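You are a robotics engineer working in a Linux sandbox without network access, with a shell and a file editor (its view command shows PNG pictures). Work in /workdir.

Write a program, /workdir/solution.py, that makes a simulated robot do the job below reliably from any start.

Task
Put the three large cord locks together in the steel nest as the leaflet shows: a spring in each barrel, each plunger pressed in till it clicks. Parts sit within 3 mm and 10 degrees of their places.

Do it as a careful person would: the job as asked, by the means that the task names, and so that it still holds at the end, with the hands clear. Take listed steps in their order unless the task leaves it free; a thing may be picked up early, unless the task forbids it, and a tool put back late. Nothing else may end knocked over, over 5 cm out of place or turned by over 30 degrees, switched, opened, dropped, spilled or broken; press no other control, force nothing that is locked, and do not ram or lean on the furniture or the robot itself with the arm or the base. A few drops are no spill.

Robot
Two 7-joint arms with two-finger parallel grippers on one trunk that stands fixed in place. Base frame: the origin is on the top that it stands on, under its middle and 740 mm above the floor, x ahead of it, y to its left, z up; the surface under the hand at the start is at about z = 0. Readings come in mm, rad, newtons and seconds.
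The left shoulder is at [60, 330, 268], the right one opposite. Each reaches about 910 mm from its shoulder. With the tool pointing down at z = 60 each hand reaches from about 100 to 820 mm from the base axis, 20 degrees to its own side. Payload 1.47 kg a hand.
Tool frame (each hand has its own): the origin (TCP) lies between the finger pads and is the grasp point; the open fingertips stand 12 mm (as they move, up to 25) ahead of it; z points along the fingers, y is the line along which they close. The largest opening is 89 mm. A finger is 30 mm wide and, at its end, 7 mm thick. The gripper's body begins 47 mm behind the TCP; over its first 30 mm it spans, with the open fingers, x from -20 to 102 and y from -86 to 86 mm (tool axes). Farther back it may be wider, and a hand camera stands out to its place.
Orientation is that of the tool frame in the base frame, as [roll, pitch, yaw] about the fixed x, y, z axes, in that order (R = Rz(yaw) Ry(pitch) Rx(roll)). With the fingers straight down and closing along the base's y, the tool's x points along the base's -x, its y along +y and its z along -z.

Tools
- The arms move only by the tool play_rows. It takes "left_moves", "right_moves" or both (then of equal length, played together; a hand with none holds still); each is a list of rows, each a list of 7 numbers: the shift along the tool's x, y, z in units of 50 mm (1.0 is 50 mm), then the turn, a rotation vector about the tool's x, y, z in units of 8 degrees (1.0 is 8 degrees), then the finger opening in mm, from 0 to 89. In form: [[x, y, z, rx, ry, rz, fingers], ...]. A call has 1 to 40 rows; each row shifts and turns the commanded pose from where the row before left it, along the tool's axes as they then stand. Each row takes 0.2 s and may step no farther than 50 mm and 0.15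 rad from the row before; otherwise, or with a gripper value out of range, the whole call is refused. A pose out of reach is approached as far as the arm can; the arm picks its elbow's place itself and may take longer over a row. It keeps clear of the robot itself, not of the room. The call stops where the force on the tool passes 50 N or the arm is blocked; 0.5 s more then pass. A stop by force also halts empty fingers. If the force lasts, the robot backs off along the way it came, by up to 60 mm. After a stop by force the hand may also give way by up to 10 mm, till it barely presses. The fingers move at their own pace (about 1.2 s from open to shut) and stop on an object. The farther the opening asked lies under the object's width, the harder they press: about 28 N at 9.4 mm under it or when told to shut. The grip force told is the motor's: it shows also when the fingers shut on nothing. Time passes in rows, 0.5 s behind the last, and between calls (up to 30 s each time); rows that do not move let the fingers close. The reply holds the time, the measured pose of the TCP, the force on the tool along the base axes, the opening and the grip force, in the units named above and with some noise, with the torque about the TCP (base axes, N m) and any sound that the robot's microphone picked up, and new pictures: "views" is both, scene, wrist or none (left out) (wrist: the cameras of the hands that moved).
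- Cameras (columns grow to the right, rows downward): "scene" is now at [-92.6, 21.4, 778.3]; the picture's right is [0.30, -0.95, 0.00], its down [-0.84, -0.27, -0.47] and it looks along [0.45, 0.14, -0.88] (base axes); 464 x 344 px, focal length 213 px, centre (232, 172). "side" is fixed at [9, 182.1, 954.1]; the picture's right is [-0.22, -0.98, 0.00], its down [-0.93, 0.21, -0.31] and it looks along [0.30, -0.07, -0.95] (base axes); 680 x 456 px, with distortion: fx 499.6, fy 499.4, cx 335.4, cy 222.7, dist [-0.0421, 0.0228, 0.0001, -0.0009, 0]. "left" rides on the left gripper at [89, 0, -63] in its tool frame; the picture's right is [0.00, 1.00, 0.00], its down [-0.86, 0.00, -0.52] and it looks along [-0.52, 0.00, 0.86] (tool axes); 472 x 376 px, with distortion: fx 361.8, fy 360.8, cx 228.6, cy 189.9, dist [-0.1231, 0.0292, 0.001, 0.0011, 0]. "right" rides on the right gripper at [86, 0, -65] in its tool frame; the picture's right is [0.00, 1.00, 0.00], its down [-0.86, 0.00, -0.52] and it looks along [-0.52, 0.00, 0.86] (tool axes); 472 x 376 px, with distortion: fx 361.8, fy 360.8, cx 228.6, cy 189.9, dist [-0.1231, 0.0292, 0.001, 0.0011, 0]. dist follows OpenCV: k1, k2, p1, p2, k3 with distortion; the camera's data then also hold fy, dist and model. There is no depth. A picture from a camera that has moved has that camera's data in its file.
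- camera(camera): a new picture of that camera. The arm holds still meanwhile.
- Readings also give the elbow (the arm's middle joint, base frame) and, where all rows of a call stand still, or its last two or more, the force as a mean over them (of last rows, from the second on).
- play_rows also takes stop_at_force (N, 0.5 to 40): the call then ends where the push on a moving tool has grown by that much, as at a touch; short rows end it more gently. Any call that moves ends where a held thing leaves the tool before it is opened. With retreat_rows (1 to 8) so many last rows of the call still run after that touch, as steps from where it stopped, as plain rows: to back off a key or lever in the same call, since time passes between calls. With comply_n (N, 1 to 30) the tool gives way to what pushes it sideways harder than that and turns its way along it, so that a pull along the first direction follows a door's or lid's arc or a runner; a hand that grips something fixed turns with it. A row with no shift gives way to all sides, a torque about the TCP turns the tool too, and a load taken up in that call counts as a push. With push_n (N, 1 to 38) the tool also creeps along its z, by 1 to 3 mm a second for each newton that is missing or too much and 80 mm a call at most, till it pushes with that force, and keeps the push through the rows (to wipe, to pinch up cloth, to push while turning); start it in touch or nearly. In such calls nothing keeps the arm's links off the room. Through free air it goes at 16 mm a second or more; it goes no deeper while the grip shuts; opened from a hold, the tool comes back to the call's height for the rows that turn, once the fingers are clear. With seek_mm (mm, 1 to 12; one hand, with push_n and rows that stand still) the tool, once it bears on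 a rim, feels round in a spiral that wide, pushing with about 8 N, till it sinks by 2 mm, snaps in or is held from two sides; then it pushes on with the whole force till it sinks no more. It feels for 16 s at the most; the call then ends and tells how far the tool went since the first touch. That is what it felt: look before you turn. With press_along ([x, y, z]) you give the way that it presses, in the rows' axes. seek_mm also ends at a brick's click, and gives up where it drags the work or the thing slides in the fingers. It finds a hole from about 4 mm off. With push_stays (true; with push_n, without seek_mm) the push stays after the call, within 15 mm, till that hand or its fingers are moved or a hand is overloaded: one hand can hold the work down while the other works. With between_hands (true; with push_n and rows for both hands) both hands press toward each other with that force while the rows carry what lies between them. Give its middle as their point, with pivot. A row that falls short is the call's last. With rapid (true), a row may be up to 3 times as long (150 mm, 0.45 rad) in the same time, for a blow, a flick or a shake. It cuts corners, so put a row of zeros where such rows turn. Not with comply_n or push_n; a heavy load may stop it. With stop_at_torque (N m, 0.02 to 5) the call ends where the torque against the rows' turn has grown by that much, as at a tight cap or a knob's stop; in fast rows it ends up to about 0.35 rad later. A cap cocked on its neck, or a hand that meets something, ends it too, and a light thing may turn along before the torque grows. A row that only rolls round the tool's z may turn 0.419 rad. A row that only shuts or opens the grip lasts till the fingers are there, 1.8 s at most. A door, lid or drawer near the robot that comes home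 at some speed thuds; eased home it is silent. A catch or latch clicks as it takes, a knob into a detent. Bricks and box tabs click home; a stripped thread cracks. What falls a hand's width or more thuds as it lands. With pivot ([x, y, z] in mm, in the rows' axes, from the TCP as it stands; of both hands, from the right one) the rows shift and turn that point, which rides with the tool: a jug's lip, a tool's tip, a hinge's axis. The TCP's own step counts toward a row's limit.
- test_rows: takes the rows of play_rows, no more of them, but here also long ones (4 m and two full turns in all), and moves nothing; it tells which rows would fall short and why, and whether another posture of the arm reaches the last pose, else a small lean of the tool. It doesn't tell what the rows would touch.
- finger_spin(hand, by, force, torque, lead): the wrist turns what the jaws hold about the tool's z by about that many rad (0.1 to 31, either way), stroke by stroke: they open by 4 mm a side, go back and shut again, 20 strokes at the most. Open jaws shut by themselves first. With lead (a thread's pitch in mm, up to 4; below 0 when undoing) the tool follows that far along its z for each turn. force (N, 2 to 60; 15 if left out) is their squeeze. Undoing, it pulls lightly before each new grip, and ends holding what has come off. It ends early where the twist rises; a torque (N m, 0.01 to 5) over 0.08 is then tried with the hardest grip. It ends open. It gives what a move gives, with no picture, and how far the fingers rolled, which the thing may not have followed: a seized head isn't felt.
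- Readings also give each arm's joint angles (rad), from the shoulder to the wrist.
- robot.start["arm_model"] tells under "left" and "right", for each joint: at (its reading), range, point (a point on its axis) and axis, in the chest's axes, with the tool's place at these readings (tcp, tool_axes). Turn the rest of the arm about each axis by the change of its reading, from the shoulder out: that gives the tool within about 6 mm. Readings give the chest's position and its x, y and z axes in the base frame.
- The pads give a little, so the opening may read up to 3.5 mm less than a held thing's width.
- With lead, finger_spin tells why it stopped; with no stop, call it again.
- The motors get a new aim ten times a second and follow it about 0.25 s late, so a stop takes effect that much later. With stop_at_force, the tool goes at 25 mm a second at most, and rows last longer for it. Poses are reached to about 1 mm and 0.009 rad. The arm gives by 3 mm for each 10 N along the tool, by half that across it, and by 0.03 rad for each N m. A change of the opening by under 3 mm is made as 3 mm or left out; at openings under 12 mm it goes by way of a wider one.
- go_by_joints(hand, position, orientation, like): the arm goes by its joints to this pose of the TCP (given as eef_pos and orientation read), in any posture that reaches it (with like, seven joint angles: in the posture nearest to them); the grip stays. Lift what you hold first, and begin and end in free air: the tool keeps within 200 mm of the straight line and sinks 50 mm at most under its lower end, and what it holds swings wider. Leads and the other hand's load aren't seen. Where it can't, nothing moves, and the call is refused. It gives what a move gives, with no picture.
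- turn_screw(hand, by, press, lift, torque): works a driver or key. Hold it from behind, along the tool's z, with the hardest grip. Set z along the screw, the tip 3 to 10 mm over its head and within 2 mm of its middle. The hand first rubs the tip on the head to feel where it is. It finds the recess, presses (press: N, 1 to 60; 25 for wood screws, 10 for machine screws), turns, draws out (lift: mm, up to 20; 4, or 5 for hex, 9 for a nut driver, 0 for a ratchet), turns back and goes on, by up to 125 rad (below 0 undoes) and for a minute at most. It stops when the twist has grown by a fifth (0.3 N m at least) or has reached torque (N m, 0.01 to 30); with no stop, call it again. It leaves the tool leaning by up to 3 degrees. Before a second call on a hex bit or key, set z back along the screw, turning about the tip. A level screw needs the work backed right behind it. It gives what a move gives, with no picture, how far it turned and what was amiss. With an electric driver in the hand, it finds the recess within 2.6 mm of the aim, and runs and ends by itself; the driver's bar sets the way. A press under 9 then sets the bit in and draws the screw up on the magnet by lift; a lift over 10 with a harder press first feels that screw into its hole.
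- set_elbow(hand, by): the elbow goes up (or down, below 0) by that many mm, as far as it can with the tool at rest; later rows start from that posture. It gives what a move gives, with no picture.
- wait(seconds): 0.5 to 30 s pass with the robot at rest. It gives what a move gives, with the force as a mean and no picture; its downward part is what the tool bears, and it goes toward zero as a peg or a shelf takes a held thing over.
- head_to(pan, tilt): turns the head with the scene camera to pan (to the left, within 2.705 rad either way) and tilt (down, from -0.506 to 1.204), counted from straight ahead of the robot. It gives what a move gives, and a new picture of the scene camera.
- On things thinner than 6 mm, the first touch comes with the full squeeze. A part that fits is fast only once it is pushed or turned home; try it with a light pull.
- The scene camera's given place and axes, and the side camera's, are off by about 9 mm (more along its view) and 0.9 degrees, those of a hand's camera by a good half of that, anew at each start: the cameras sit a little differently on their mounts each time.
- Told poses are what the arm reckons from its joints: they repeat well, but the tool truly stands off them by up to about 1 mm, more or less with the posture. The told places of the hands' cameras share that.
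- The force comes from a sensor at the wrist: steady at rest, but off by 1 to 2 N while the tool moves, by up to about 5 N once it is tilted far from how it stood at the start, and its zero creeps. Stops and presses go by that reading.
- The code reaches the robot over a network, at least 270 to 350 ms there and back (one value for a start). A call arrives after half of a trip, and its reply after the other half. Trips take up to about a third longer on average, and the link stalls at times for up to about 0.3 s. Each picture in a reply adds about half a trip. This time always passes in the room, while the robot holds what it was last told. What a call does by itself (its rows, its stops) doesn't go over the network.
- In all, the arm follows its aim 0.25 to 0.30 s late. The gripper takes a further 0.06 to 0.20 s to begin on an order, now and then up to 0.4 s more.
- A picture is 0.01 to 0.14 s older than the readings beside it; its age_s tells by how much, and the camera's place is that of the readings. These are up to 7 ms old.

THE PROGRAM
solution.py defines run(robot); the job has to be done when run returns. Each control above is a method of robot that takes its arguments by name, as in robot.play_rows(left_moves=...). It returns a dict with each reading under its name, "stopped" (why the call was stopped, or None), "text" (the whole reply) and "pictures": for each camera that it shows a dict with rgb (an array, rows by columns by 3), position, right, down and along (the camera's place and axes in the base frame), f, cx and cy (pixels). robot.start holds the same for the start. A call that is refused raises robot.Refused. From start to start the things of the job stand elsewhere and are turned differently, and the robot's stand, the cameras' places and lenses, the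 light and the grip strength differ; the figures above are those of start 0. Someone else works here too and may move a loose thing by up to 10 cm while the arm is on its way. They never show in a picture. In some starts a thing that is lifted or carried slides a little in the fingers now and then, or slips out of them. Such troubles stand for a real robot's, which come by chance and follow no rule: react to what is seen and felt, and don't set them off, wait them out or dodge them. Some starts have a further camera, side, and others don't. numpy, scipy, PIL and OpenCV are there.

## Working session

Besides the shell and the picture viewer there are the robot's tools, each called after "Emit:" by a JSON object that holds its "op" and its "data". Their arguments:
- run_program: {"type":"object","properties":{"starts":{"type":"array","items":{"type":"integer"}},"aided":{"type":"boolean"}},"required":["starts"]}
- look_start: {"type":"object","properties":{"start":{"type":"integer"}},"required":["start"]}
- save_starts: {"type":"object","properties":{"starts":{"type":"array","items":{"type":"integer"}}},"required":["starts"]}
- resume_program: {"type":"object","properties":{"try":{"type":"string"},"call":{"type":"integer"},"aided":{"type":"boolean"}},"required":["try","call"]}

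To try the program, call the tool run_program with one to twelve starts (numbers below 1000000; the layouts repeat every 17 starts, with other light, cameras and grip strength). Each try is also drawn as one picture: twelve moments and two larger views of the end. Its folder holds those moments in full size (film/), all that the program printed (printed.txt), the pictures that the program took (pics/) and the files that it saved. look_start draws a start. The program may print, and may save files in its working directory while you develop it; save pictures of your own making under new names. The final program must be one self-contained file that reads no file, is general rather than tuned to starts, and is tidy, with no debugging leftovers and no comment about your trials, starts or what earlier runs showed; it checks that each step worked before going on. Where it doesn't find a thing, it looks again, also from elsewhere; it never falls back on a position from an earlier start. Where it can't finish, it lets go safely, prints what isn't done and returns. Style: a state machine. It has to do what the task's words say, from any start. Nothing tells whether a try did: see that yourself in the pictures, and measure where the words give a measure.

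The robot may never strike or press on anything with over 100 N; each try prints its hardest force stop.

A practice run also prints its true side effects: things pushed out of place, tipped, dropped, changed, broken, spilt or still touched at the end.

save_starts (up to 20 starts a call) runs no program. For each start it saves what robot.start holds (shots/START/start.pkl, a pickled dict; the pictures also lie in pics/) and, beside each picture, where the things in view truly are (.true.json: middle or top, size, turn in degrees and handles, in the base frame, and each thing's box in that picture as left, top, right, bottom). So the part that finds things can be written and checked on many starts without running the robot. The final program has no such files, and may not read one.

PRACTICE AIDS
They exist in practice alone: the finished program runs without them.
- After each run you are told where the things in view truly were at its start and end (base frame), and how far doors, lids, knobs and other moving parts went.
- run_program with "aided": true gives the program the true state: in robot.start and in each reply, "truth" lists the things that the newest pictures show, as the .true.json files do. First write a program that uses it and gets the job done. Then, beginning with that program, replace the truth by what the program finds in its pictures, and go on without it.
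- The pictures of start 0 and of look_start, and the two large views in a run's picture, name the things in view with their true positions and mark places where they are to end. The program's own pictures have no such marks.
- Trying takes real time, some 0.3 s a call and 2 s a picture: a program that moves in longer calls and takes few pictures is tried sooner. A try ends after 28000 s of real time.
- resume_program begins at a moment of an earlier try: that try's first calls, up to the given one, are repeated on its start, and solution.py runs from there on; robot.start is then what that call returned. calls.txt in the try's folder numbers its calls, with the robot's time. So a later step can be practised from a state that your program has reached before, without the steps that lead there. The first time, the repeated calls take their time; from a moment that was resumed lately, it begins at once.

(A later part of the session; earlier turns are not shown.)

```bash
cd /workdir; cat > showlog.py <<'EOF'
"""showlog.py RUN first last [full]"""
import sys,pickle,glob,numpy as np
np.set_printoptions(precision=2,suppress=True,linewidth=200)
run=glob.glob(f'runs/{sys.argv[1]}*')[0]
start,log=pickle.load(open(run+'/log.pkl','rb'))
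lo,hi=int(sys.argv[2]),int(sys.argv[3])
known=('time_s','left_','right_','chest','head pan','left joints','right joints')
for i,(n,a,r) in enumerate(log,1):
    if lo<=i<=hi:
        if isinstance(r,str): print(i,n,'REFUSED',r); continue
        if n=='camera': print(i,n,a); continue
        side=a.get('hand') or ('left' if 'left_moves' in a else 'right')
        opts={k:v for k,v in a.items() if 'moves' not in k and k not in('like','position','orientation','hand')}
        rows=a.get(side+'_moves')
        extra=[l for l in r['text'].split('\n') if not l.startswith(known)]
        print(i,n,side,len(rows) if rows else '',opts,'t=%.1f'%r['time_s'],r[side+'_eef_pos'],'F',r[side+'_force'],'w',r[side+'_gripper_width'],r['stopped'],extra)
EOF
python3 showlog.py 009_start0 30 60;  python3 showlog.py 009_start0 140 165; python3 showlog.py 009_start5 36 46;  python3 showlog.py 009_start5 86 92
```

```text
30 play_rows right 3 {} t=58.8 [298.4, 82.9, 101.5] F [-0.4, -0.1, -0.2] w 14.8 None []
31 go_by_joints right  {} t=62.1 [357.2, 166.9, 121.5] F [-0.2, -0.1, -0.1] w 14.8 None []
32 camera {'camera': 'right'}
33 play_rows right 3 {} t=64.4 [357.4, 167.1, 81.7] F [-0.2, 0.2, -0.1] w 14.8 None []
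34 play_rows right 2 {} t=65.7 [357.5, 167.5, 72.2] F [0.0, 0.0, -0.2] w 14.8 None []
35 play_rows right 16 {'stop_at_force': 3} t=68.2 [357.5, 167.1, 65.6] F [-0.3, 0.0, 0.0] w 14.8 stopped in row 8 (right hand): the force on the tool changed by as much as was asked; the commanded pose now lies on the row's line, as far along as the tool got ["stopped in row 8 (right hand): the force on the tool changed by as much as was asked; the commanded pose now lies on the row's line, as far along as the tool got"]
36 camera {'camera': 'right'}
37 play_rows right 1 {} t=70.0 [357.6, 167.1, 65.6] F [-0.3, -0.1, 0.1] w 19.2 None []
38 play_rows right 2 {} t=71.4 [357.8, 167.2, 80.2] F [-0.1, -0.1, 0.1] w 19.2 None []
39 play_rows right 1 {} t=72.5 [357.5, 167.1, 97.3] F [-0.3, -0.2, 0.0] w 19.2 None []
40 camera {'camera': 'right'}
41 go_by_joints right  {} t=76.3 [451.4, 184.5, 76.7] F [-0.3, -0.2, 0.0] w 19.2 None []
42 play_rows right 1 {} t=77.6 [451.1, 184.5, 76.6] F [-0.3, -0.1, 0.0] w 23.2 None []
43 camera {'camera': 'right'}
44 play_rows right 1 {} t=79.9 [450.0, 183.9, 76.7] F [-0.4, -0.3, -0.1] w 23.2 None []
45 play_rows right 3 {} t=81.4 [449.4, 184.0, 52.3] F [-0.3, 0.2, 0.2] w 23.2 None []
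46 play_rows right 1 {} t=82.6 [449.6, 184.2, 49.5] F [-0.2, 0.0, 0.2] w 23.2 None []
47 play_rows right 1 {} t=84.1 [449.6, 184.2, 49.6] F [-0.3, -0.1, 0.5] w 14.8 None []
48 play_rows right 3 {} t=85.6 [448.9, 184.0, 100.9] F [-0.3, -0.2, -0.2] w 14.8 None []
49 go_by_joints right  {} t=88.6 [357.4, 125.4, 121.7] F [-0.2, -0.1, -0.2] w 14.8 None []
50 camera {'camera': 'right'}
51 play_rows right 3 {} t=90.7 [357.2, 126.4, 79.6] F [-0.2, -0.2, 0.2] w 14.8 None []
52 play_rows right 2 {} t=92.0 [357.4, 126.5, 70.3] F [-0.3, -0.3, 0.1] w 14.8 None []
53 play_rows right 16 {'stop_at_force': 3} t=94.5 [357.5, 125.6, 63.0] F [-0.4, -0.3, 0.0] w 14.8 stopped in row 8 (right hand): the force on the tool changed by as much as was asked; the commanded pose now lies on the row's line, as far along as the tool got ["stopped in row 8 (right hand): the force on the tool changed by as much as was asked; the commanded pose now lies on the row's line, as far along as the tool got"]
54 camera {'camera': 'right'}
55 play_rows right 1 {} t=96.7 [357.5, 126.0, 63.4] F [-0.4, 0.1, 0.0] w 20.0 None []
56 play_rows right 2 {} t=98.0 [357.0, 126.1, 77.6] F [0.2, -0.2, -0.2] w 20.0 None []
57 play_rows right 1 {} t=99.2 [357.0, 126.0, 98.1] F [-0.4, -0.1, 0.3] w 20.0 None []
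58 camera {'camera': 'right'}
59 go_by_joints right  {} t=103.5 [296.3, 327.6, 76.4] F [-0.3, -0.3, 0.0] w 20.0 None []
60 play_rows right 1 {} t=105.2 [296.4, 327.2, 77.2] F [0.0, 0.0, -0.2] w 23.9 None []
140 play_rows right 3 {} t=226.5 [232.6, 166.9, 79.2] F [-0.2, -0.3, 0.2] w 18.1 None []
141 go_by_joints right  {} t=229.4 [318.6, 221.5, 190.1] F [0.2, -0.1, -0.2] w 18.1 None []
142 go_by_joints right  {} t=231.7 [339.2, 166.7, 110.0] F [-0.4, -0.1, 0.2] w 18.1 None []
143 camera {'camera': 'right'}
144 play_rows right 1 {} t=233.4 [338.8, 167.5, 92.5] F [0.0, -0.2, 0.5] w 18.1 None []
145 play_rows right 2 {} t=234.8 [338.5, 167.1, 82.6] F [-0.6, -0.2, 0.2] w 18.1 None []
146 play_rows right 11 {'stop_at_force': 3} t=237.9 [337.7, 166.9, 70.2] F [0.1, 0.0, 0.0] w 18.1 None []
147 camera {'camera': 'right'}
148 play_rows right 1 {} t=239.7 [337.7, 166.9, 70.0] F [-0.3, -0.1, 0.3] w 23.2 None []
149 play_rows right 2 {} t=241.1 [337.7, 166.2, 83.7] F [-0.3, 0.0, 0.2] w 23.2 None []
150 play_rows right 1 {} t=242.2 [337.7, 166.7, 101.2] F [-0.2, -0.1, 0.1] w 23.2 None []
151 camera {'camera': 'right'}
152 go_by_joints right  {} t=245.0 [356.7, 167.1, 114.3] F [-0.4, 0.2, -0.1] w 23.2 None []
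153 play_rows right 1 {} t=246.8 [356.8, 166.9, 114.2] F [-0.4, 0.1, 0.0] w 0.0 None []
154 camera {'camera': 'right'}
155 play_rows right 3 {} t=248.8 [356.6, 166.5, 91.9] F [0.0, 0.2, -0.2] w 0.0 None []
156 play_rows right 20 {'stop_at_force': 2} t=253.4 [356.6, 166.8, 79.9] F [-0.4, 0.2, 0.8] w 0.0 stopped in row 19 (right hand): the force on the tool changed by as much as was asked; the commanded pose now lies on the row's line, as far along as the tool got ["stopped in row 19 (right hand): the force on the tool changed by as much as was asked; the commanded pose now lies on the row's line, as far along as the tool got"]
157 play_rows right 1 {} t=254.5 [356.7, 167.0, 79.8] F [-0.6, 0.0, 2.3] w 0.0 None []
158 play_rows right 1 {} t=255.7 [356.8, 167.2, 79.7] F [-0.8, -0.5, 4.3] w 0.0 None []
159 play_rows right 1 {} t=256.8 [357.5, 167.1, 79.4] F [-1.3, -0.6, 5.6] w 0.0 None []
160 play_rows right 1 {} t=257.9 [357.4, 167.4, 79.3] F [-0.9, -1.2, 7.2] w 0.0 None []
161 play_rows right 1 {} t=259.0 [357.5, 167.5, 79.3] F [-1.3, -1.2, 8.4] w 0.0 None []
162 play_rows right 1 {} t=260.1 [357.7, 167.6, 79.2] F [-1.6, -1.6, 10.0] w 0.0 None []
163 play_rows right 1 {} t=261.2 [358.2, 167.9, 79.7] F [-2.0, -2.3, 11.5] w 0.0 None []
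164 play_rows right 1 {} t=262.3 [358.3, 168.0, 79.7] F [-1.8, -2.3, 11.6] w 0.0 None []
165 play_rows right 1 {} t=263.5 [358.2, 168.0, 79.7] F [-1.8, -2.8, 12.9] w 0.0 None []
36 go_by_joints right  {} t=63.4 [348.8, 244.0, 211.6] F [0.3, -0.3, -0.1] w 14.7 None []
37 go_by_joints right  {} t=65.6 [257.6, 171.0, 124.0] F [0.1, -0.1, -0.2] w 14.7 None []
38 camera {'camera': 'right'}
39 play_rows right 3 {} t=67.8 [257.8, 171.0, 84.2] F [0.3, 0.2, 0.0] w 14.7 None []
40 play_rows right 2 {} t=69.0 [257.9, 170.7, 75.5] F [0.1, 0.2, -0.1] w 14.7 None []
41 play_rows right 16 {'stop_at_force': 3} t=71.1 [257.9, 170.9, 71.5] F [0.1, 0.1, 0.4] w 14.7 stopped in row 6 (right hand): the force on the tool changed by as much as was asked; the commanded pose now lies on the row's line, as far along as the tool got ["stopped in row 6 (right hand): the force on the tool changed by as much as was asked; the commanded pose now lies on the row's line, as far along as the tool got"]
42 camera {'camera': 'right'}
43 play_rows right 1 {} t=73.1 [257.8, 170.8, 71.5] F [0.1, -0.1, 0.0] w 20.1 None []
44 play_rows right 2 {} t=74.3 [257.7, 170.5, 85.4] F [0.1, 0.1, -0.3] w 20.1 None []
45 play_rows right 1 {} t=75.4 [257.8, 170.2, 101.7] F [0.0, 0.1, 0.0] w 20.1 None []
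46 camera {'camera': 'right'}
86 play_rows left 3 {} t=140.2 [258.0, 82.3, 70.6] F [0.0, 0.1, 0.3] w 20.1 None []
87 play_rows left 1 {} t=141.3 [257.8, 82.8, 96.8] F [-0.1, 0.2, 0.0] w 20.1 None []
88 camera {'camera': 'left'}
89 go_by_joints right  {} t=170.9 [390.6, -330.0, 350.0] F [0.5, -0.1, -0.2] w 20.1 None []
90 go_by_joints left  {} t=174.2 [322.0, 197.8, 77.2] F [0.0, 0.1, -0.3] w 20.1 None []
91 play_rows left 1 {} t=175.8 [322.0, 197.8, 77.1] F [0.1, 0.2, -0.2] w 17.1 None []
92 camera {'camera': 'left'}
```

View /workdir/runs/009_start0/film.png

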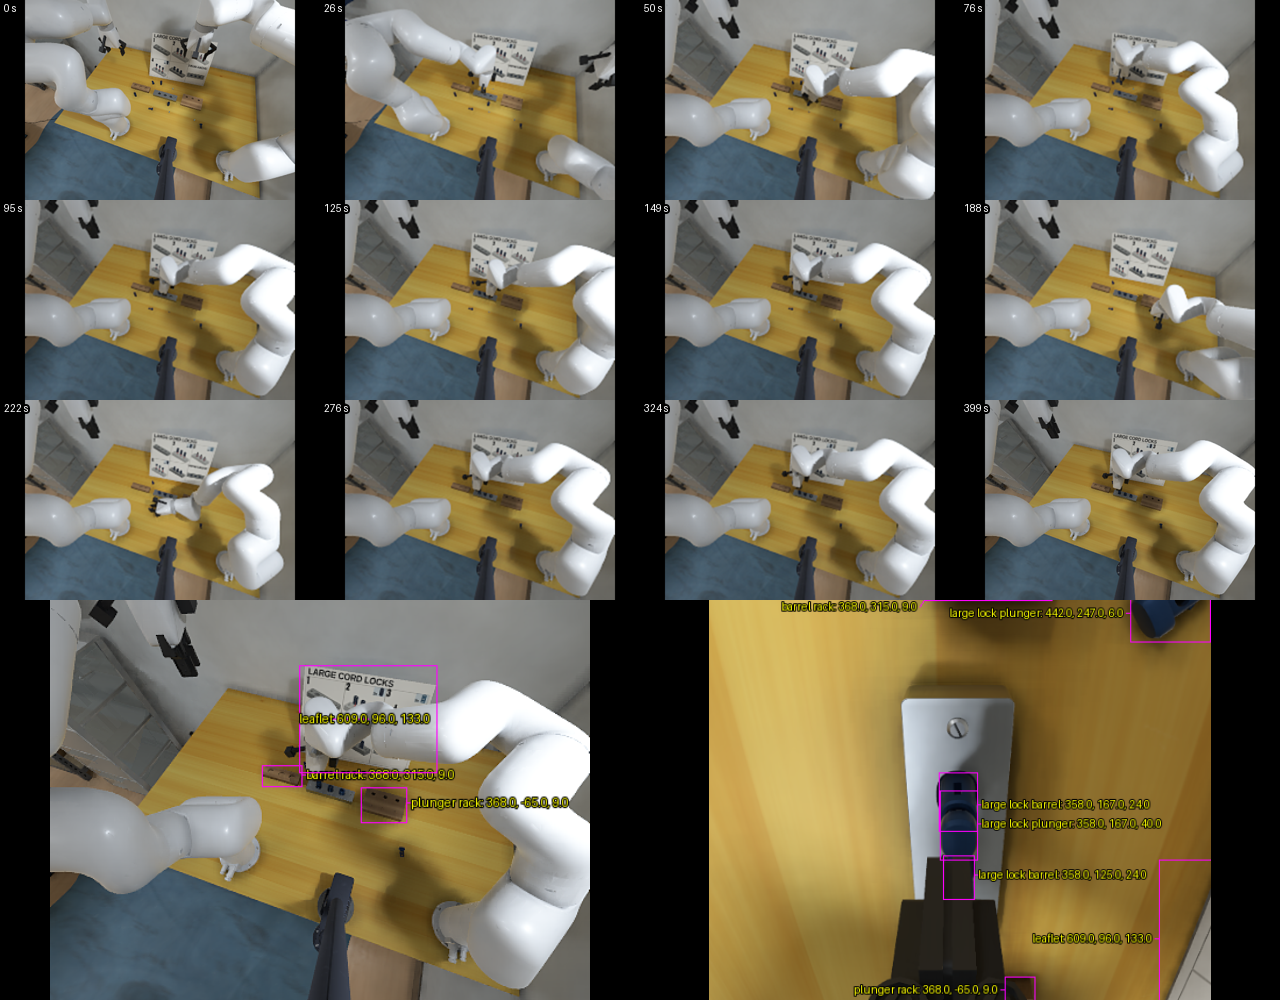

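```bash
cd /workdir; python3 showlog.py 009_start0 1 400 | grep -v "None \[\]" | grep -v "camera" | cut -c1-330; python3 showlog.py 009_start0 165 184 | cut -c1-200; cat shots/0/pics/*scene.true.json | head -80; ls shots/0 shots/0/pics
```

```text
35 play_rows right 16 {'stop_at_force': 3} t=68.2 [357.5, 167.1, 65.6] F [-0.3, 0.0, 0.0] w 14.8 stopped in row 8 (right hand): the force on the tool changed by as much as was asked; the commanded pose now lies on the row's line, as far along as the tool got ["stopped in row 8 (right hand): the force on the tool changed by as mu
53 play_rows right 16 {'stop_at_force': 3} t=94.5 [357.5, 125.6, 63.0] F [-0.4, -0.3, 0.0] w 14.8 stopped in row 8 (right hand): the force on the tool changed by as much as was asked; the commanded pose now lies on the row's line, as far along as the tool got ["stopped in row 8 (right hand): the force on the tool changed by as m
71 play_rows right 16 {'stop_at_force': 3} t=124.7 [357.2, 83.1, 56.2] F [-0.1, 0.0, 0.7] w 14.8 stopped in row 16 (right hand): the force on the tool changed by as much as was asked; the commanded pose now lies on the row's line, as far along as the tool got ["stopped in row 16 (right hand): the force on the tool changed by as 
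137 play_rows right 9 {'stop_at_force': 2.5} t=222.1 [233.4, 167.2, 26.0] F [-0.2, -0.1, 0.5] w 26.7 stopped in row 8 (right hand): the force on the tool changed by as much as was asked; the commanded pose now lies on the row's line, as far along as the tool got ["stopped in row 8 (right hand): the force on the tool changed by a
156 play_rows right 20 {'stop_at_force': 2} t=253.4 [356.6, 166.8, 79.9] F [-0.4, 0.2, 0.8] w 0.0 stopped in row 19 (right hand): the force on the tool changed by as much as was asked; the commanded pose now lies on the row's line, as far along as the tool got ["stopped in row 19 (right hand): the force on the tool changed by as
172 play_rows right 1 {} t=271.3 [359.1, 169.9, 79.1] F [-2.2, -4.0, 22.3] w 0.0 None ['heard: snap']
186 play_rows right 20 {'stop_at_force': 2} t=291.8 [356.6, 166.8, 78.8] F [-0.4, 0.1, 1.1] w 0.0 stopped in row 19 (right hand): the force on the tool changed by as much as was asked; the commanded pose now lies on the row's line, as far along as the tool got ["stopped in row 19 (right hand): the force on the tool changed by as
216 play_rows right 20 {'stop_at_force': 2} t=330.7 [357.2, 167.0, 78.6] F [0.1, 0.3, 1.0] w 0.0 stopped in row 20 (right hand): the force on the tool changed by as much as was asked; the commanded pose now lies on the row's line, as far along as the tool got ["stopped in row 20 (right hand): the force on the tool changed by as 
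246 play_rows right 20 {'stop_at_force': 2} t=369.6 [357.4, 166.5, 78.9] F [-0.2, -0.1, 1.2] w 0.0 stopped in row 20 (right hand): the force on the tool changed by as much as was asked; the commanded pose now lies on the row's line, as far along as the tool got ["stopped in row 20 (right hand): the force on the tool changed by a
165 play_rows right 1 {} t=263.5 [358.2, 168.0, 79.7] F [-1.8, -2.8, 12.9] w 0.0 None []
166 play_rows right 1 {} t=264.6 [358.3, 168.2, 79.7] F [-2.0, -3.2, 14.4] w 0.0 None []
167 play_rows right 1 {} t=265.7 [358.5, 168.5, 79.6] F [-2.1, -3.8, 16.2] w 0.0 None []
168 play_rows right 1 {} t=266.8 [358.8, 169.0, 79.7] F [-2.5, -4.4, 17.8] w 0.0 None []
169 play_rows right 1 {} t=267.9 [358.8, 168.9, 79.7] F [-2.7, -4.7, 20.3] w 0.0 None []
170 play_rows right 1 {} t=269.0 [358.8, 168.9, 79.6] F [-2.5, -4.5, 19.8] w 0.0 None []
171 play_rows right 1 {} t=270.2 [359.0, 169.3, 79.6] F [-3.3, -5.5, 23.1] w 0.0 None []
172 play_rows right 1 {} t=271.3 [359.1, 169.9, 79.1] F [-2.2, -4.0, 22.3] w 0.0 None ['heard: snap']
173 play_rows right 1 {} t=272.4 [359.6, 170.1, 78.7] F [-3.2, -4.8, 23.9] w 0.0 None []
174 play_rows right 1 {} t=273.5 [359.8, 170.5, 78.7] F [-2.8, -5.7, 25.6] w 0.0 None []
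175 play_rows right 1 {} t=274.6 [359.9, 170.5, 78.7] F [-3.1, -5.5, 26.6] w 0.0 None []
176 play_rows right 1 {} t=275.8 [360.4, 170.8, 78.9] F [-3.5, -6.0, 28.2] w 0.0 None []
177 play_rows right 1 {} t=276.9 [360.4, 171.0, 78.9] F [-3.1, -6.1, 29.4] w 0.0 None []
178 play_rows right 1 {} t=278.0 [360.5, 171.2, 78.9] F [-3.2, -6.7, 30.9] w 0.0 None []
179 play_rows right 1 {} t=279.1 [360.5, 171.7, 78.9] F [-3.5, -7.1, 31.7] w 0.0 None []
180 play_rows right 1 {} t=280.2 [360.8, 171.7, 79.0] F [-3.0, -6.1, 33.1] w 0.0 None []
181 play_rows right 6 {} t=282.4 [355.0, 164.4, 98.9] F [-0.3, 0.2, 0.0] w 0.0 None []
182 play_rows right 2 {} t=283.7 [355.0, 164.6, 139.1] F [-0.2, 0.1, 0.1] w 0.0 None []
183 go_by_joints right  {} t=284.9 [356.8, 166.8, 114.1] F [0.1, 0.3, 0.1] w 0.0 None []
184 camera {'camera': 'right'}
{"time_s": 0.0, "things": [{"name": "large lock barrel", "centre": [296.0, 327.0, 18.0], "size": [20.0, 15.0, 36.0], "yaw": 49.0, "tilt": 0, "foot_top_z": [0.0, 36.0]}, {"name": "large lock spring", "centre": [434.0, 88.0, 7.0], "size": [8.0, 8.0, 14.0], "yaw": 46.0, "tilt": 0, "foot_top_z": [0.0, 14.0]}, {"name": "large lock barrel", "centre": [451.0, 184.0, 18.0], "size": [20.0, 15.0, 36.0], "yaw": -175.0, "tilt": 0, "foot_top_z": [0.0, 36.0], "box": [232, 138, 236, 147]}, {"name": "large lock spring", "centre": [247.0, -108.0, 7.0], "size": [8.0, 8.0, 14.0], "yaw": 153.0, "tilt": 0, "foot_top_z": [0.0, 14.0]}, {"name": "large lock barrel", "centre": [299.0, 83.0, 18.0], "size": [20.0, 15.0, 36.0], "yaw": 155.0, "tilt": 0, "foot_top_z": [0.0, 36.0], "box": [244, 175, 249, 183]}, {"name": "large lock plunger", "centre": [232.0, 188.0, 6.0], "size": [18.0, 13.0, 31.0], "yaw": 7.0, "tilt": 84, "foot_top_z": [-2.0, 14.0], "box": [212, 185, 220, 190]}, {"name":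 "large lock plunger", "centre": [442.0, 247.0, 6.0], "size": [18.0, 13.0, 31.0], "yaw": -54.0, "tilt": 84, "foot_top_z": [-2.0, 14.0]}, {"name": "large lock plunger", "centre": [220.0, -154.0, 6.0], "size": [18.0, 13.0, 31.0], "yaw": 104.0, "tilt": 84, "foot_top_z": [-2.0, 14.0], "box": [300, 212, 305, 221]}, {"name": "leaflet", "centre": [609.0, 96.0, 133.0], "size": [420.0, 193.0, 265.0], "yaw": -85.0, "tilt": 0, "foot_top_z": [0.0, 265.0], "box": [213, 56, 332, 148]}, {"name": "barrel rack", "centre": [368.0, 315.0, 9.0], "size": [140.0, 44.0, 18.0], "yaw": -90.0, "tilt": 0, "foot_top_z": [0.0, 18.0], "box": [182, 142, 216, 160]}, {"name": "plunger rack", "centre": [368.0, -65.0, 9.0], "size": [140.0, 88.0, 18.0], "yaw": -90.0, "tilt": 0, "foot_top_z": [0.0, 18.0], "box": [267, 161, 306, 191]}]}shots/0:
pics
start.pkl

shots/0/pics:
000_left.json
000_left.png
000_left.true.json
000_right.json
000_right.png
000_right.true.json
000_scene.json
000_scene.png
000_scene.true.json
000_side.json
000_side.png
000_side.true.json
```

```bash
cd /workdir; ls runs/009_start0/pics | head -100; python3 replay.py 009_start0 143 160 1.5 2 | tail -1
```

```text
000_left.json
000_left.png
000_right.json
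000_right.png
000_scene.json
000_scene.png
000_side.json
000_side.png
008_left.json
008_left.png
011_left.json
011_left.png
014_left.json
014_left.png
016_left.json
016_left.png
020_left.json
020_left.png
024_right.json
024_right.png
028_right.json
028_right.png
032_right.json
032_right.png
041_right.json
041_right.png
046_right.json
046_right.png
050_right.json
050_right.png
054_right.json
054_right.png
063_right.json
063_right.png
068_right.json
068_right.png
072_right.json
072_right.png
076_right.json
076_right.png
085_right.json
085_right.png
090_right.json
090_right.png
094_right.json
094_right.png
098_right.json
098_right.png
106_right.json
106_right.png
111_right.json
111_right.png
115_right.json
115_right.png
119_right.json
119_right.png
127_right.json
127_right.png
131_right.json
131_right.png
136_right.json
136_right.png
140_right.json
140_right.png
148_right.json
148_right.png
152_right.json
152_right.png
157_right.json
157_right.png
161_right.json
161_right.png
171_right.json
171_right.png
176_right.json
176_right.png
180_right.json
180_right.png
183_right.json
183_right.png
216_right.json
216_right.png
248_right.json
248_right.png
281_right.json
281_right.png
4 pictures
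```

```bash
cd /workdir; python3 -c "
import pickle
s,l=pickle.load(open('runs/009_start0/log.pkl','rb'))
r=l[171][2]; print(r.keys()); print(r['text'])"; SRC=runs/009_start5/solution.py python3 replay.py 009_start5 28 46 2 2 | tail -1
```

```text
dict_keys(['stopped', 'text', 'time_s', 'left_eef_pos', 'left_orientation', 'left_force', 'left_ft_torque', 'left_gripper_width', 'left_grip_force', 'left_joint angles', 'left_elbow', 'right_eef_pos', 'right_orientation', 'right_force', 'right_ft_torque', 'right_gripper_width', 'right_grip_force', 'right_joint angles', 'right_elbow', "right joints allow a turn about the tool's z of", 'chest position', 'chest axes', 'head pan, tilt', 'heard', 'pictures'])
time_s: 271.3
left_eef_pos: [285.4, 411.7, 480.4]
left_orientation: [3.14, 0.002, 1.993]
left_force: [-0.1, 0.2, 0.0]
left_ft_torque: [-0.04, -0.03, -0.01]
left_gripper_width: 23.7
left_grip_force: 0.1
left_joint angles: [-0.328, -0.632, -0.01, 1.848, -0.005, 1.923, 1.656]
left_elbow: [-63.9, 288.0, 534.9]
right_eef_pos: [359.1, 169.9, 79.1]
right_orientation: [3.133, -0.007, 1.571]
right_force: [-2.2, -4.0, 22.3]
right_ft_torque: [-0.23, 0.08, 0.02]
right_gripper_width: 0.0
right_grip_force: 21.9
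right_joint angles: [1.063, 0.539, -0.035, 1.751, 0.017, 0.841, -0.55]
right_elbow: [156.9, -160.0, 493.2]
right joints allow a turn about the tool's z of: [4.189, -3.142]
chest position: [-0.1, 0.0, 268.0]
chest axes: [[1.0, 0.0, 0.0002], [0.0, 1.0, 0.0001], [-0.0002, -0.0001, 1.0]]
head pan, tilt: [0.307, 1.077]
heard: snap
4 pictures
```

View /workdir/v/m.png

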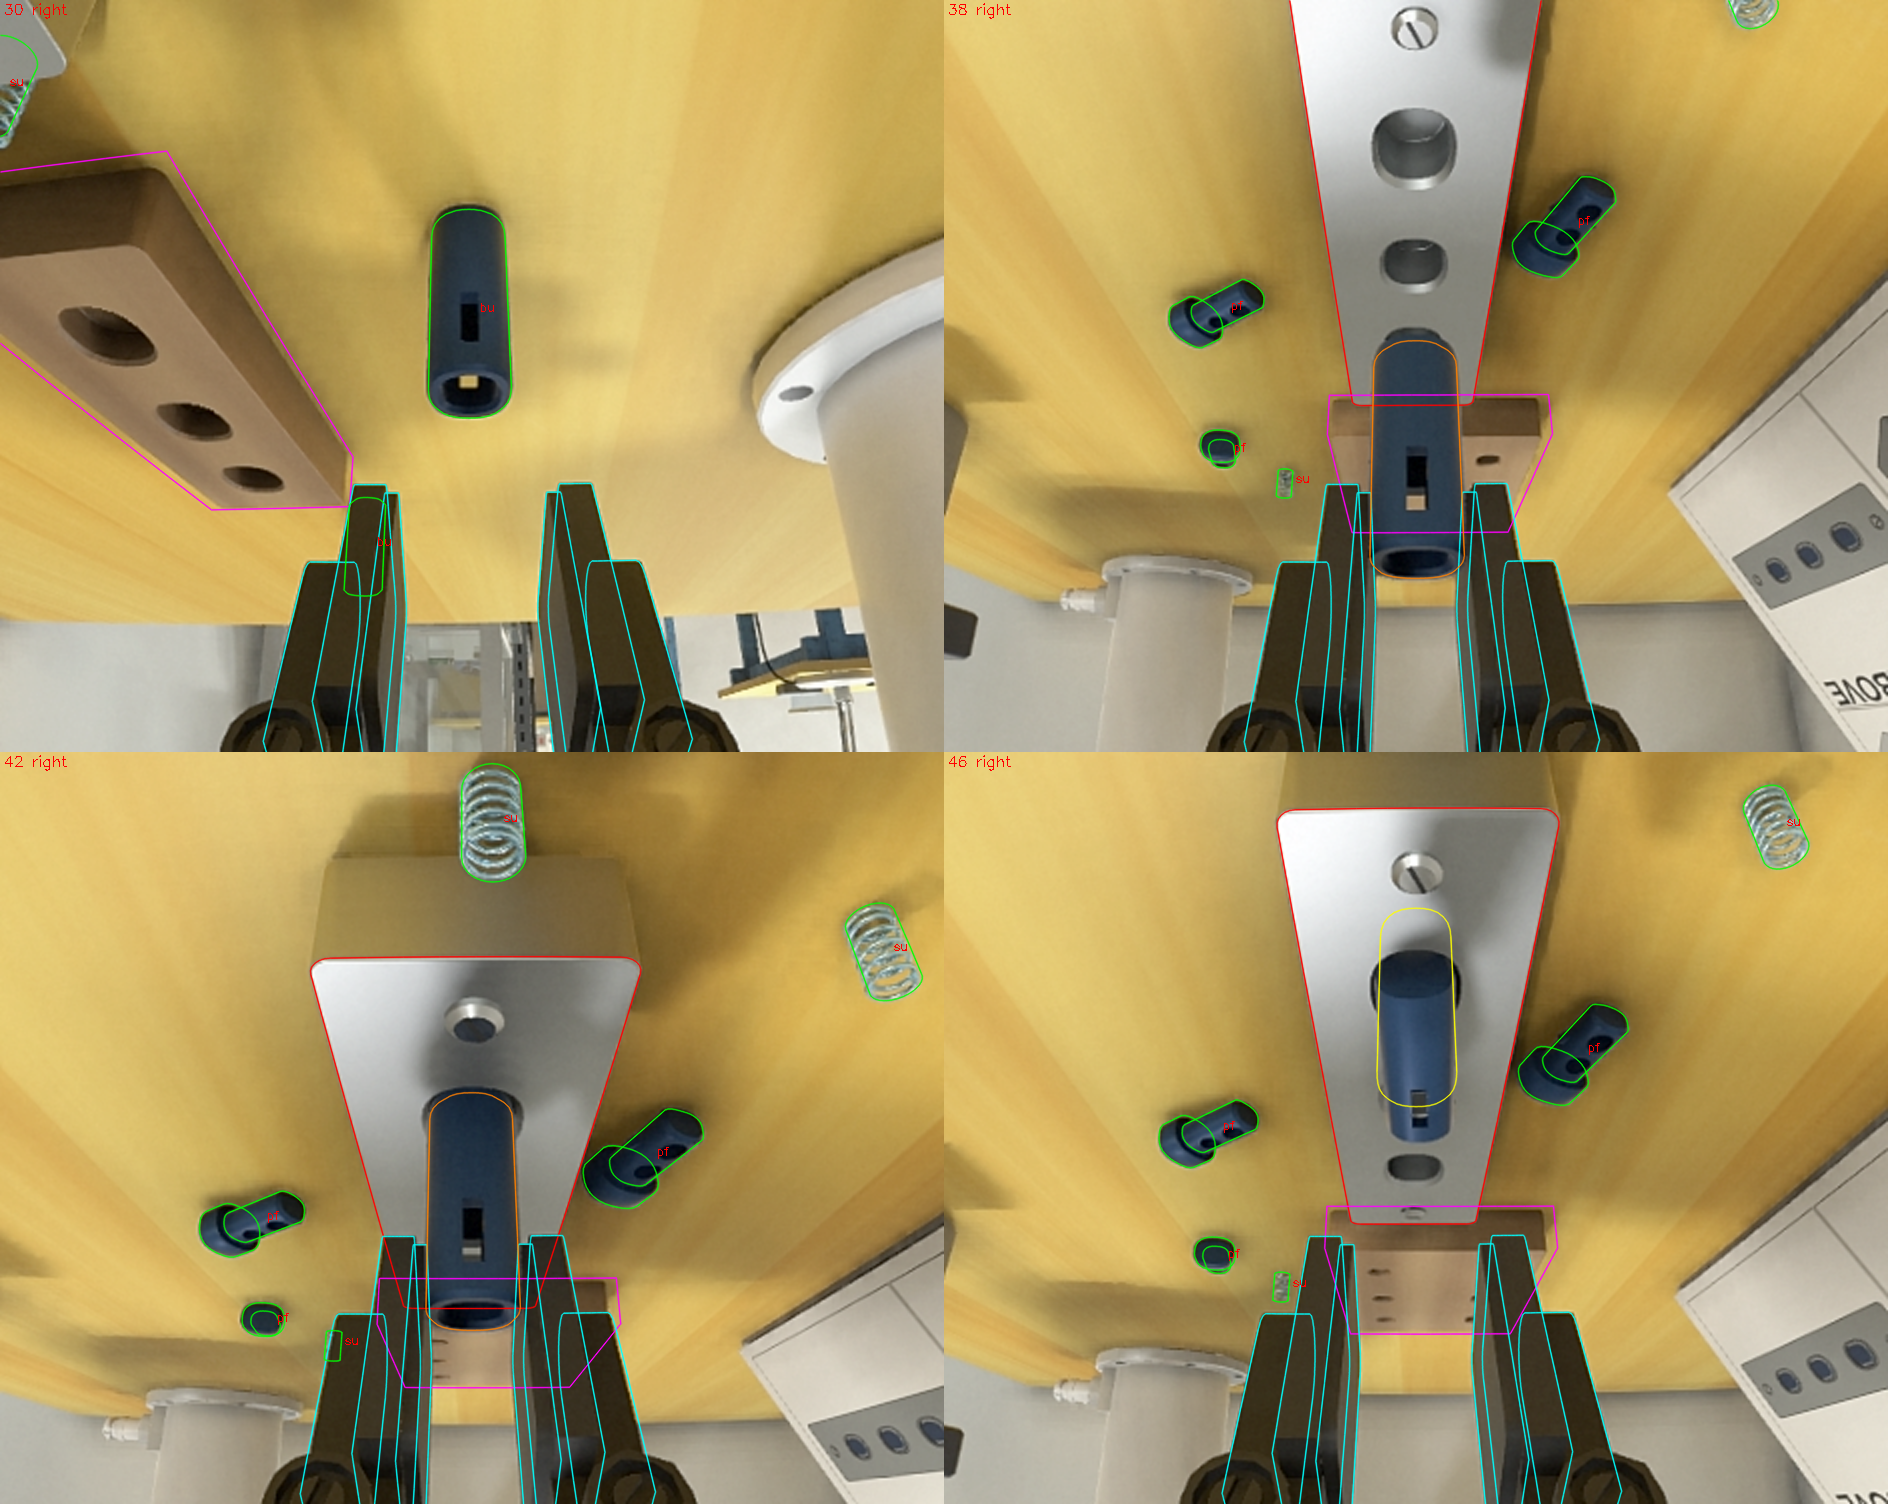

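```bash
cd /workdir; ls runs/009_start5/pics | grep png | head -20; python3 - <<'EOF'
import pickle,cv2,numpy as np
s,l=pickle.load(open('runs/009_start5/log.pkl','rb'))
ims=[]
for i in (38,42):
    im=l[i-1][2]['pictures']['right']['rgb'][140:310,185:285]
    im=(255*(im/255.)**0.6).astype(np.uint8)
    ims.append(cv2.resize(im,None,fx=6,fy=6,interpolation=cv2.INTER_CUBIC))
cv2.imwrite('v/m.png',np.hstack(ims)[...,::-1])
EOF
```

```text
000_left.png
000_right.png
000_scene.png
000_side.png
008_left.png
011_left.png
015_left.png
019_left.png
024_left.png
029_right.png
033_right.png
038_right.png
048_right.png
053_right.png
058_right.png
065_left.png
076_left.png
081_left.png
086_left.png
091_left.png
```

View /workdir/v/m.png

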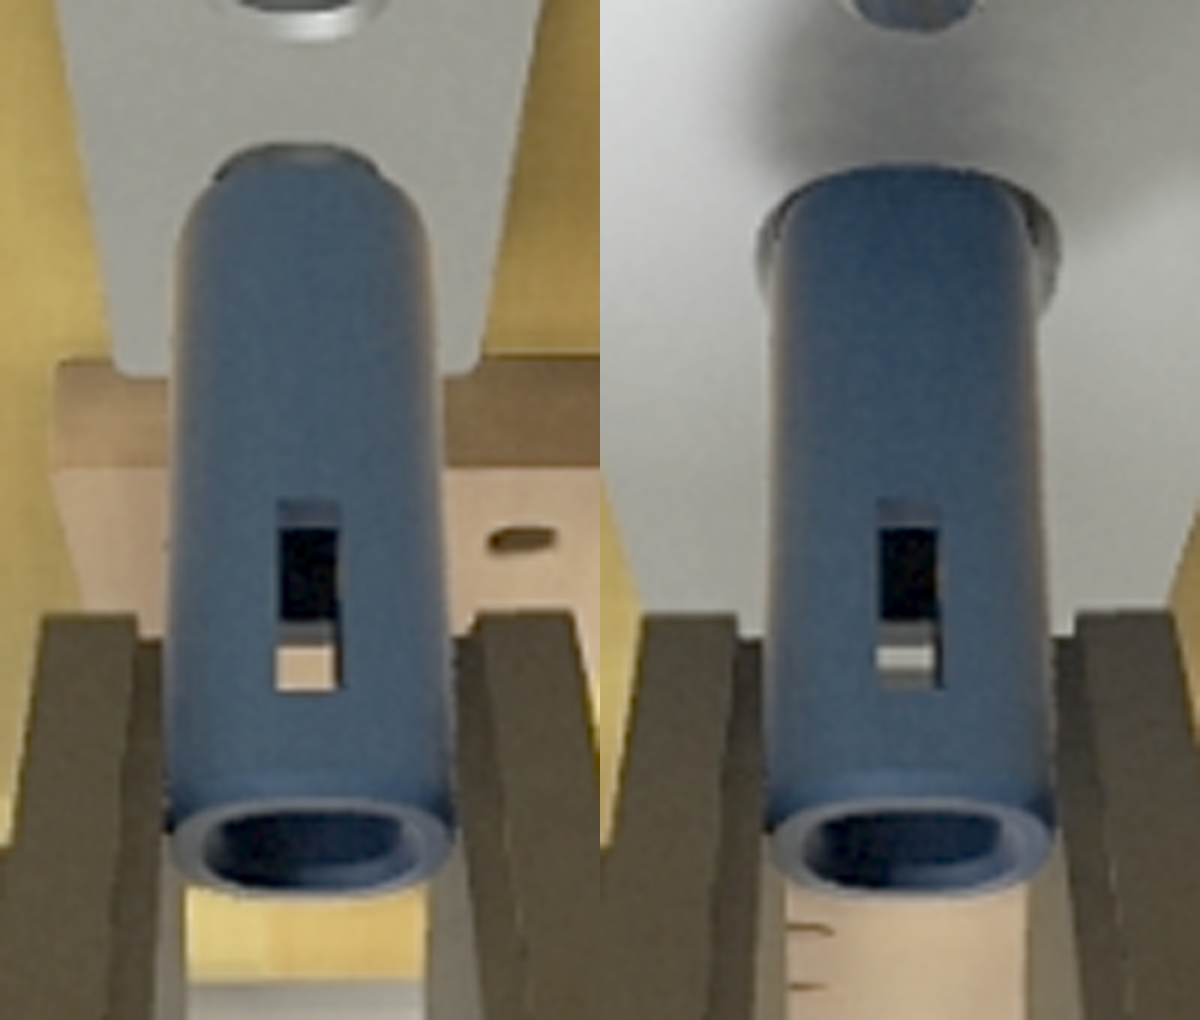

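```bash
cd /workdir
head -12 runs/009_start0/calls.txt; tail -3 runs/009_start0/calls.txt; cat build.sh viz.py; cat > prof.py <<'EOF'
import cProfile,pstats,sys,runpy
sys.argv=['replay.py']+sys.argv[1:]
cProfile.run("runpy.run_path('replay.py',run_name='__main__')",'/tmp/p.out')
pstats.Stats('/tmp/p.out').sort_stats('cumtime').print_stats('solution',32)
EOF
SRC=runs/009_start5/solution.py python3 prof.py 009_start5 200 107 | cut -c1-150 | tail -42
```

```text
1 2.1 s play_rows
2 3.5 s play_rows
3 5.5 s go_by_joints
4 7.1 s go_by_joints
5 11.7 s go_by_joints
6 12.0 s camera
7 13.5 s go_by_joints
8 16.0 s go_by_joints
9 16.4 s camera
10 19.5 s go_by_joints
11 19.8 s camera
12 23.6 s go_by_joints
269 395.5 s play_rows
270 396.6 s play_rows
271 398.8 s play_rows
#!/bin/bash
# build.sh [extra files]: concatenates src/NN_*.py (+ extras) into solution.py
cd /workdir; cat src/[0-9][0-9]_*.py "$@" > solution.py; cat src/[0-9][0-9]_*.py > core.py
import cv2,numpy as np
def draw_solids(im,v,solids,col,k=1):
    for s in solids:
        seen=(np.asarray(s)-v.pose[:3,3])@v.pose[:3,:3]
        if seen[:,2].min()<8: continue
        flat=(seen[:,:2]/seen[:,2:]).astype(np.float32); o=cv2.convexHull(flat*360,returnPoints=False).ravel(); p=flat[o]
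        t=np.linspace(0,1,8,endpoint=False)[:,None]; rim=(p[:,None]*(1-t)+np.roll(p,-1,0)[:,None]*t).reshape(-1,2)
        rim=rim/np.maximum(np.linalg.norm(rim,axis=1)[:,None]/1.8,1)
        uv=v.pixels(np.c_[rim,np.ones(len(rim))])
        cv2.polylines(im,[np.round(((uv+.5)*k-.5)*8).astype(np.int32)],True,col,1,cv2.LINE_AA,3)
def base(v,k=1,g=0.8):
    return cv2.resize((255*(v.rgb[...,::-1]/255)**g).astype(np.uint8),None,fx=k,fy=k,interpolation=cv2.INTER_CUBIC)
def draw_bench(v,b,C,k=1,text=''):
    im=base(v,k)
    draw_solids(im,v,[C['NEST_RIM']@b.nest[:3,:3].T+b.nest[:3,3]],(0,0,255),k)
    draw_solids(im,v,[x.corners for x in b.racks],(255,0,255),k)
    if b.leaflet is not None: draw_solids(im,v,[C['leaflet_panels'](b.leaflet)[0].corners],(255,0,0),k)
    draw_solids(im,v,v.finger_solids()[:6],(255,255,0),k)
    draw_solids(im,v,v.load_solids,(0,128,255),k)
    for s,p in b.fitted(): draw_solids(im,v,s.at(p),(0,255,255),k)
    for p in b.loose:
        draw_solids(im,v,p.solids,(0,255,0),k); u=v.project(p.middle)*k
        cv2.putText(im,p.shape.name[0]+p.rest[0],(int(u[0])+12,int(u[1])),0,0.4,(0,0,255),1)
    cv2.putText(im,text,(3,14),0,0.5,(0,0,255),1)
    return im
def sheet(ims,cols,out='v/m.png'):
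    H=max(i.shape[0] for i in ims); W=max(i.shape[1] for i in ims); rows=-(-len(ims)//cols)
    M=np.zeros((H*rows,W*cols,3),np.uint8)
    for k,i in enumerate(ims): M[k//cols*H:k//cols*H+i.shape[0],k%cols*W:k%cols*W+i.shape[1]]=i
    cv2.imwrite(out,M)

         44980431 function calls (44963932 primitive calls) in 87.013 seconds

   Ordered by: cumulative time
   List reduced from 2600 to 220 due to restriction <'solution'>
   List reduced from 220 to 32 due to restriction <32>

   ncalls  tottime  percall  cumtime  percall filename:lineno(function)
        1    0.000    0.000   86.415   86.415 /workdir/runs/009_start5/solution.py:1683(run)
        1    0.000    0.000   86.415   86.415 /workdir/runs/009_start5/solution.py:1637(run)
        1    0.000    0.000   86.411   86.411 /workdir/runs/009_start5/solution.py:1361(run)
      232    0.681    0.003   74.935    0.323 /workdir/runs/009_start5/solution.py:1284(best)
        5    0.000    0.000   74.875   14.975 /workdir/runs/009_start5/solution.py:1456(choose)
        7    0.000    0.000   74.875   10.696 /workdir/runs/009_start5/solution.py:1334(plan)
        3    0.005    0.002   73.796   24.599 /workdir/runs/009_start5/solution.py:1319(staged)
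      219    0.021    0.000   72.907    0.333 /workdir/runs/009_start5/solution.py:1303(direct)
    13608    0.081    0.000   56.508    0.004 /workdir/runs/009_start5/solution.py:1264(approach)
     6854    0.349    0.000   47.292    0.007 /workdir/runs/009_start5/solution.py:1021(posture_for)
     9794    1.890    0.000   21.263    0.002 /workdir/runs/009_start5/solution.py:1012(link_room)
     3705    0.027    0.000   18.339    0.005 /workdir/runs/009_start5/solution.py:1038(can_glide)
    76770   14.384    0.000   16.733    0.000 /workdir/runs/009_start5/solution.py:319(room)
     3509    1.500    0.000   16.607    0.005 /workdir/runs/009_start5/solution.py:262(follow)
     2628    0.053    0.000   16.477    0.006 /workdir/runs/009_start5/solution.py:1273(landing)
    12758    0.015    0.000   12.648    0.001 /workdir/runs/009_start5/solution.py:1304(<lambda>)
    12758    2.459    0.000   12.633    0.001 /workdir/runs/009_start5/solution.py:1228(nest_targets)
       19    0.000    0.000   11.536    0.607 /workdir/runs/009_start5/solution.py:1668(state)
   105201    2.414    0.000    9.211    0.000 /workdir/runs/009_start5/solution.py:51(to_rotvec)
     6854    2.519    0.000    8.414    0.001 /workdir/runs/009_start5/solution.py:224(postures)
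    54432    0.057    0.000    8.077    0.000 /workdir/runs/009_start5/solution.py:1267(<genexpr>)
  1078158    6.576    0.000    7.373    0.000 /workdir/runs/009_start5/solution.py:26(axis_turn)
       15    0.038    0.003    7.296    0.486 /workdir/runs/009_start5/solution.py:836(scan)
    61079    0.621    0.000    6.997    0.000 /workdir/runs/009_start5/solution.py:103(between)
    54346    2.153    0.000    6.909    0.000 /workdir/runs/009_start5/solution.py:197(links)
   618574    0.409    0.000    6.410    0.000 /workdir/runs/009_start5/solution.py:77(planar)
  1652702    2.417    0.000    6.151    0.000 /workdir/runs/009_start5/solution.py:67(frame)
   867679    0.293    0.000    5.738    0.000 /workdir/runs/009_start5/solution.py:43(rot_z)
        1    0.000    0.000    5.287    5.287 /workdir/runs/009_start5/solution.py:1432(survey)
       37    0.066    0.002    4.804    0.130 /workdir/runs/009_start5/solution.py:730(identify)
    56921    0.104    0.000    4.642    0.000 /workdir/runs/009_start5/solution.py:1106(tool_room)
   101289    0.137    0.000    4.085    0.000 /workdir/runs/009_start5/solution.py:59(norm)
```

```bash
cd /workdir; python3 - <<'EOF'
import pickle,cv2,numpy as np
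s,l=pickle.load(open('runs/009_start0/log.pkl','rb'))
ims=[]
for i in (86,90,94,112,130,143,147,151):
    im=l[i-1][2]['pictures']['right']['rgb'][60:330,130:330]
    im=(255*(im/255.)**0.7).astype(np.uint8)
    ims.append(cv2.resize(im,None,fx=2.4,fy=2.4,interpolation=cv2.INTER_CUBIC))
cv2.imwrite('v/m2.png',np.vstack([np.hstack(ims[:4]),np.hstack(ims[4:])])[...,::-1])
EOF
```

```text
(no output)
```

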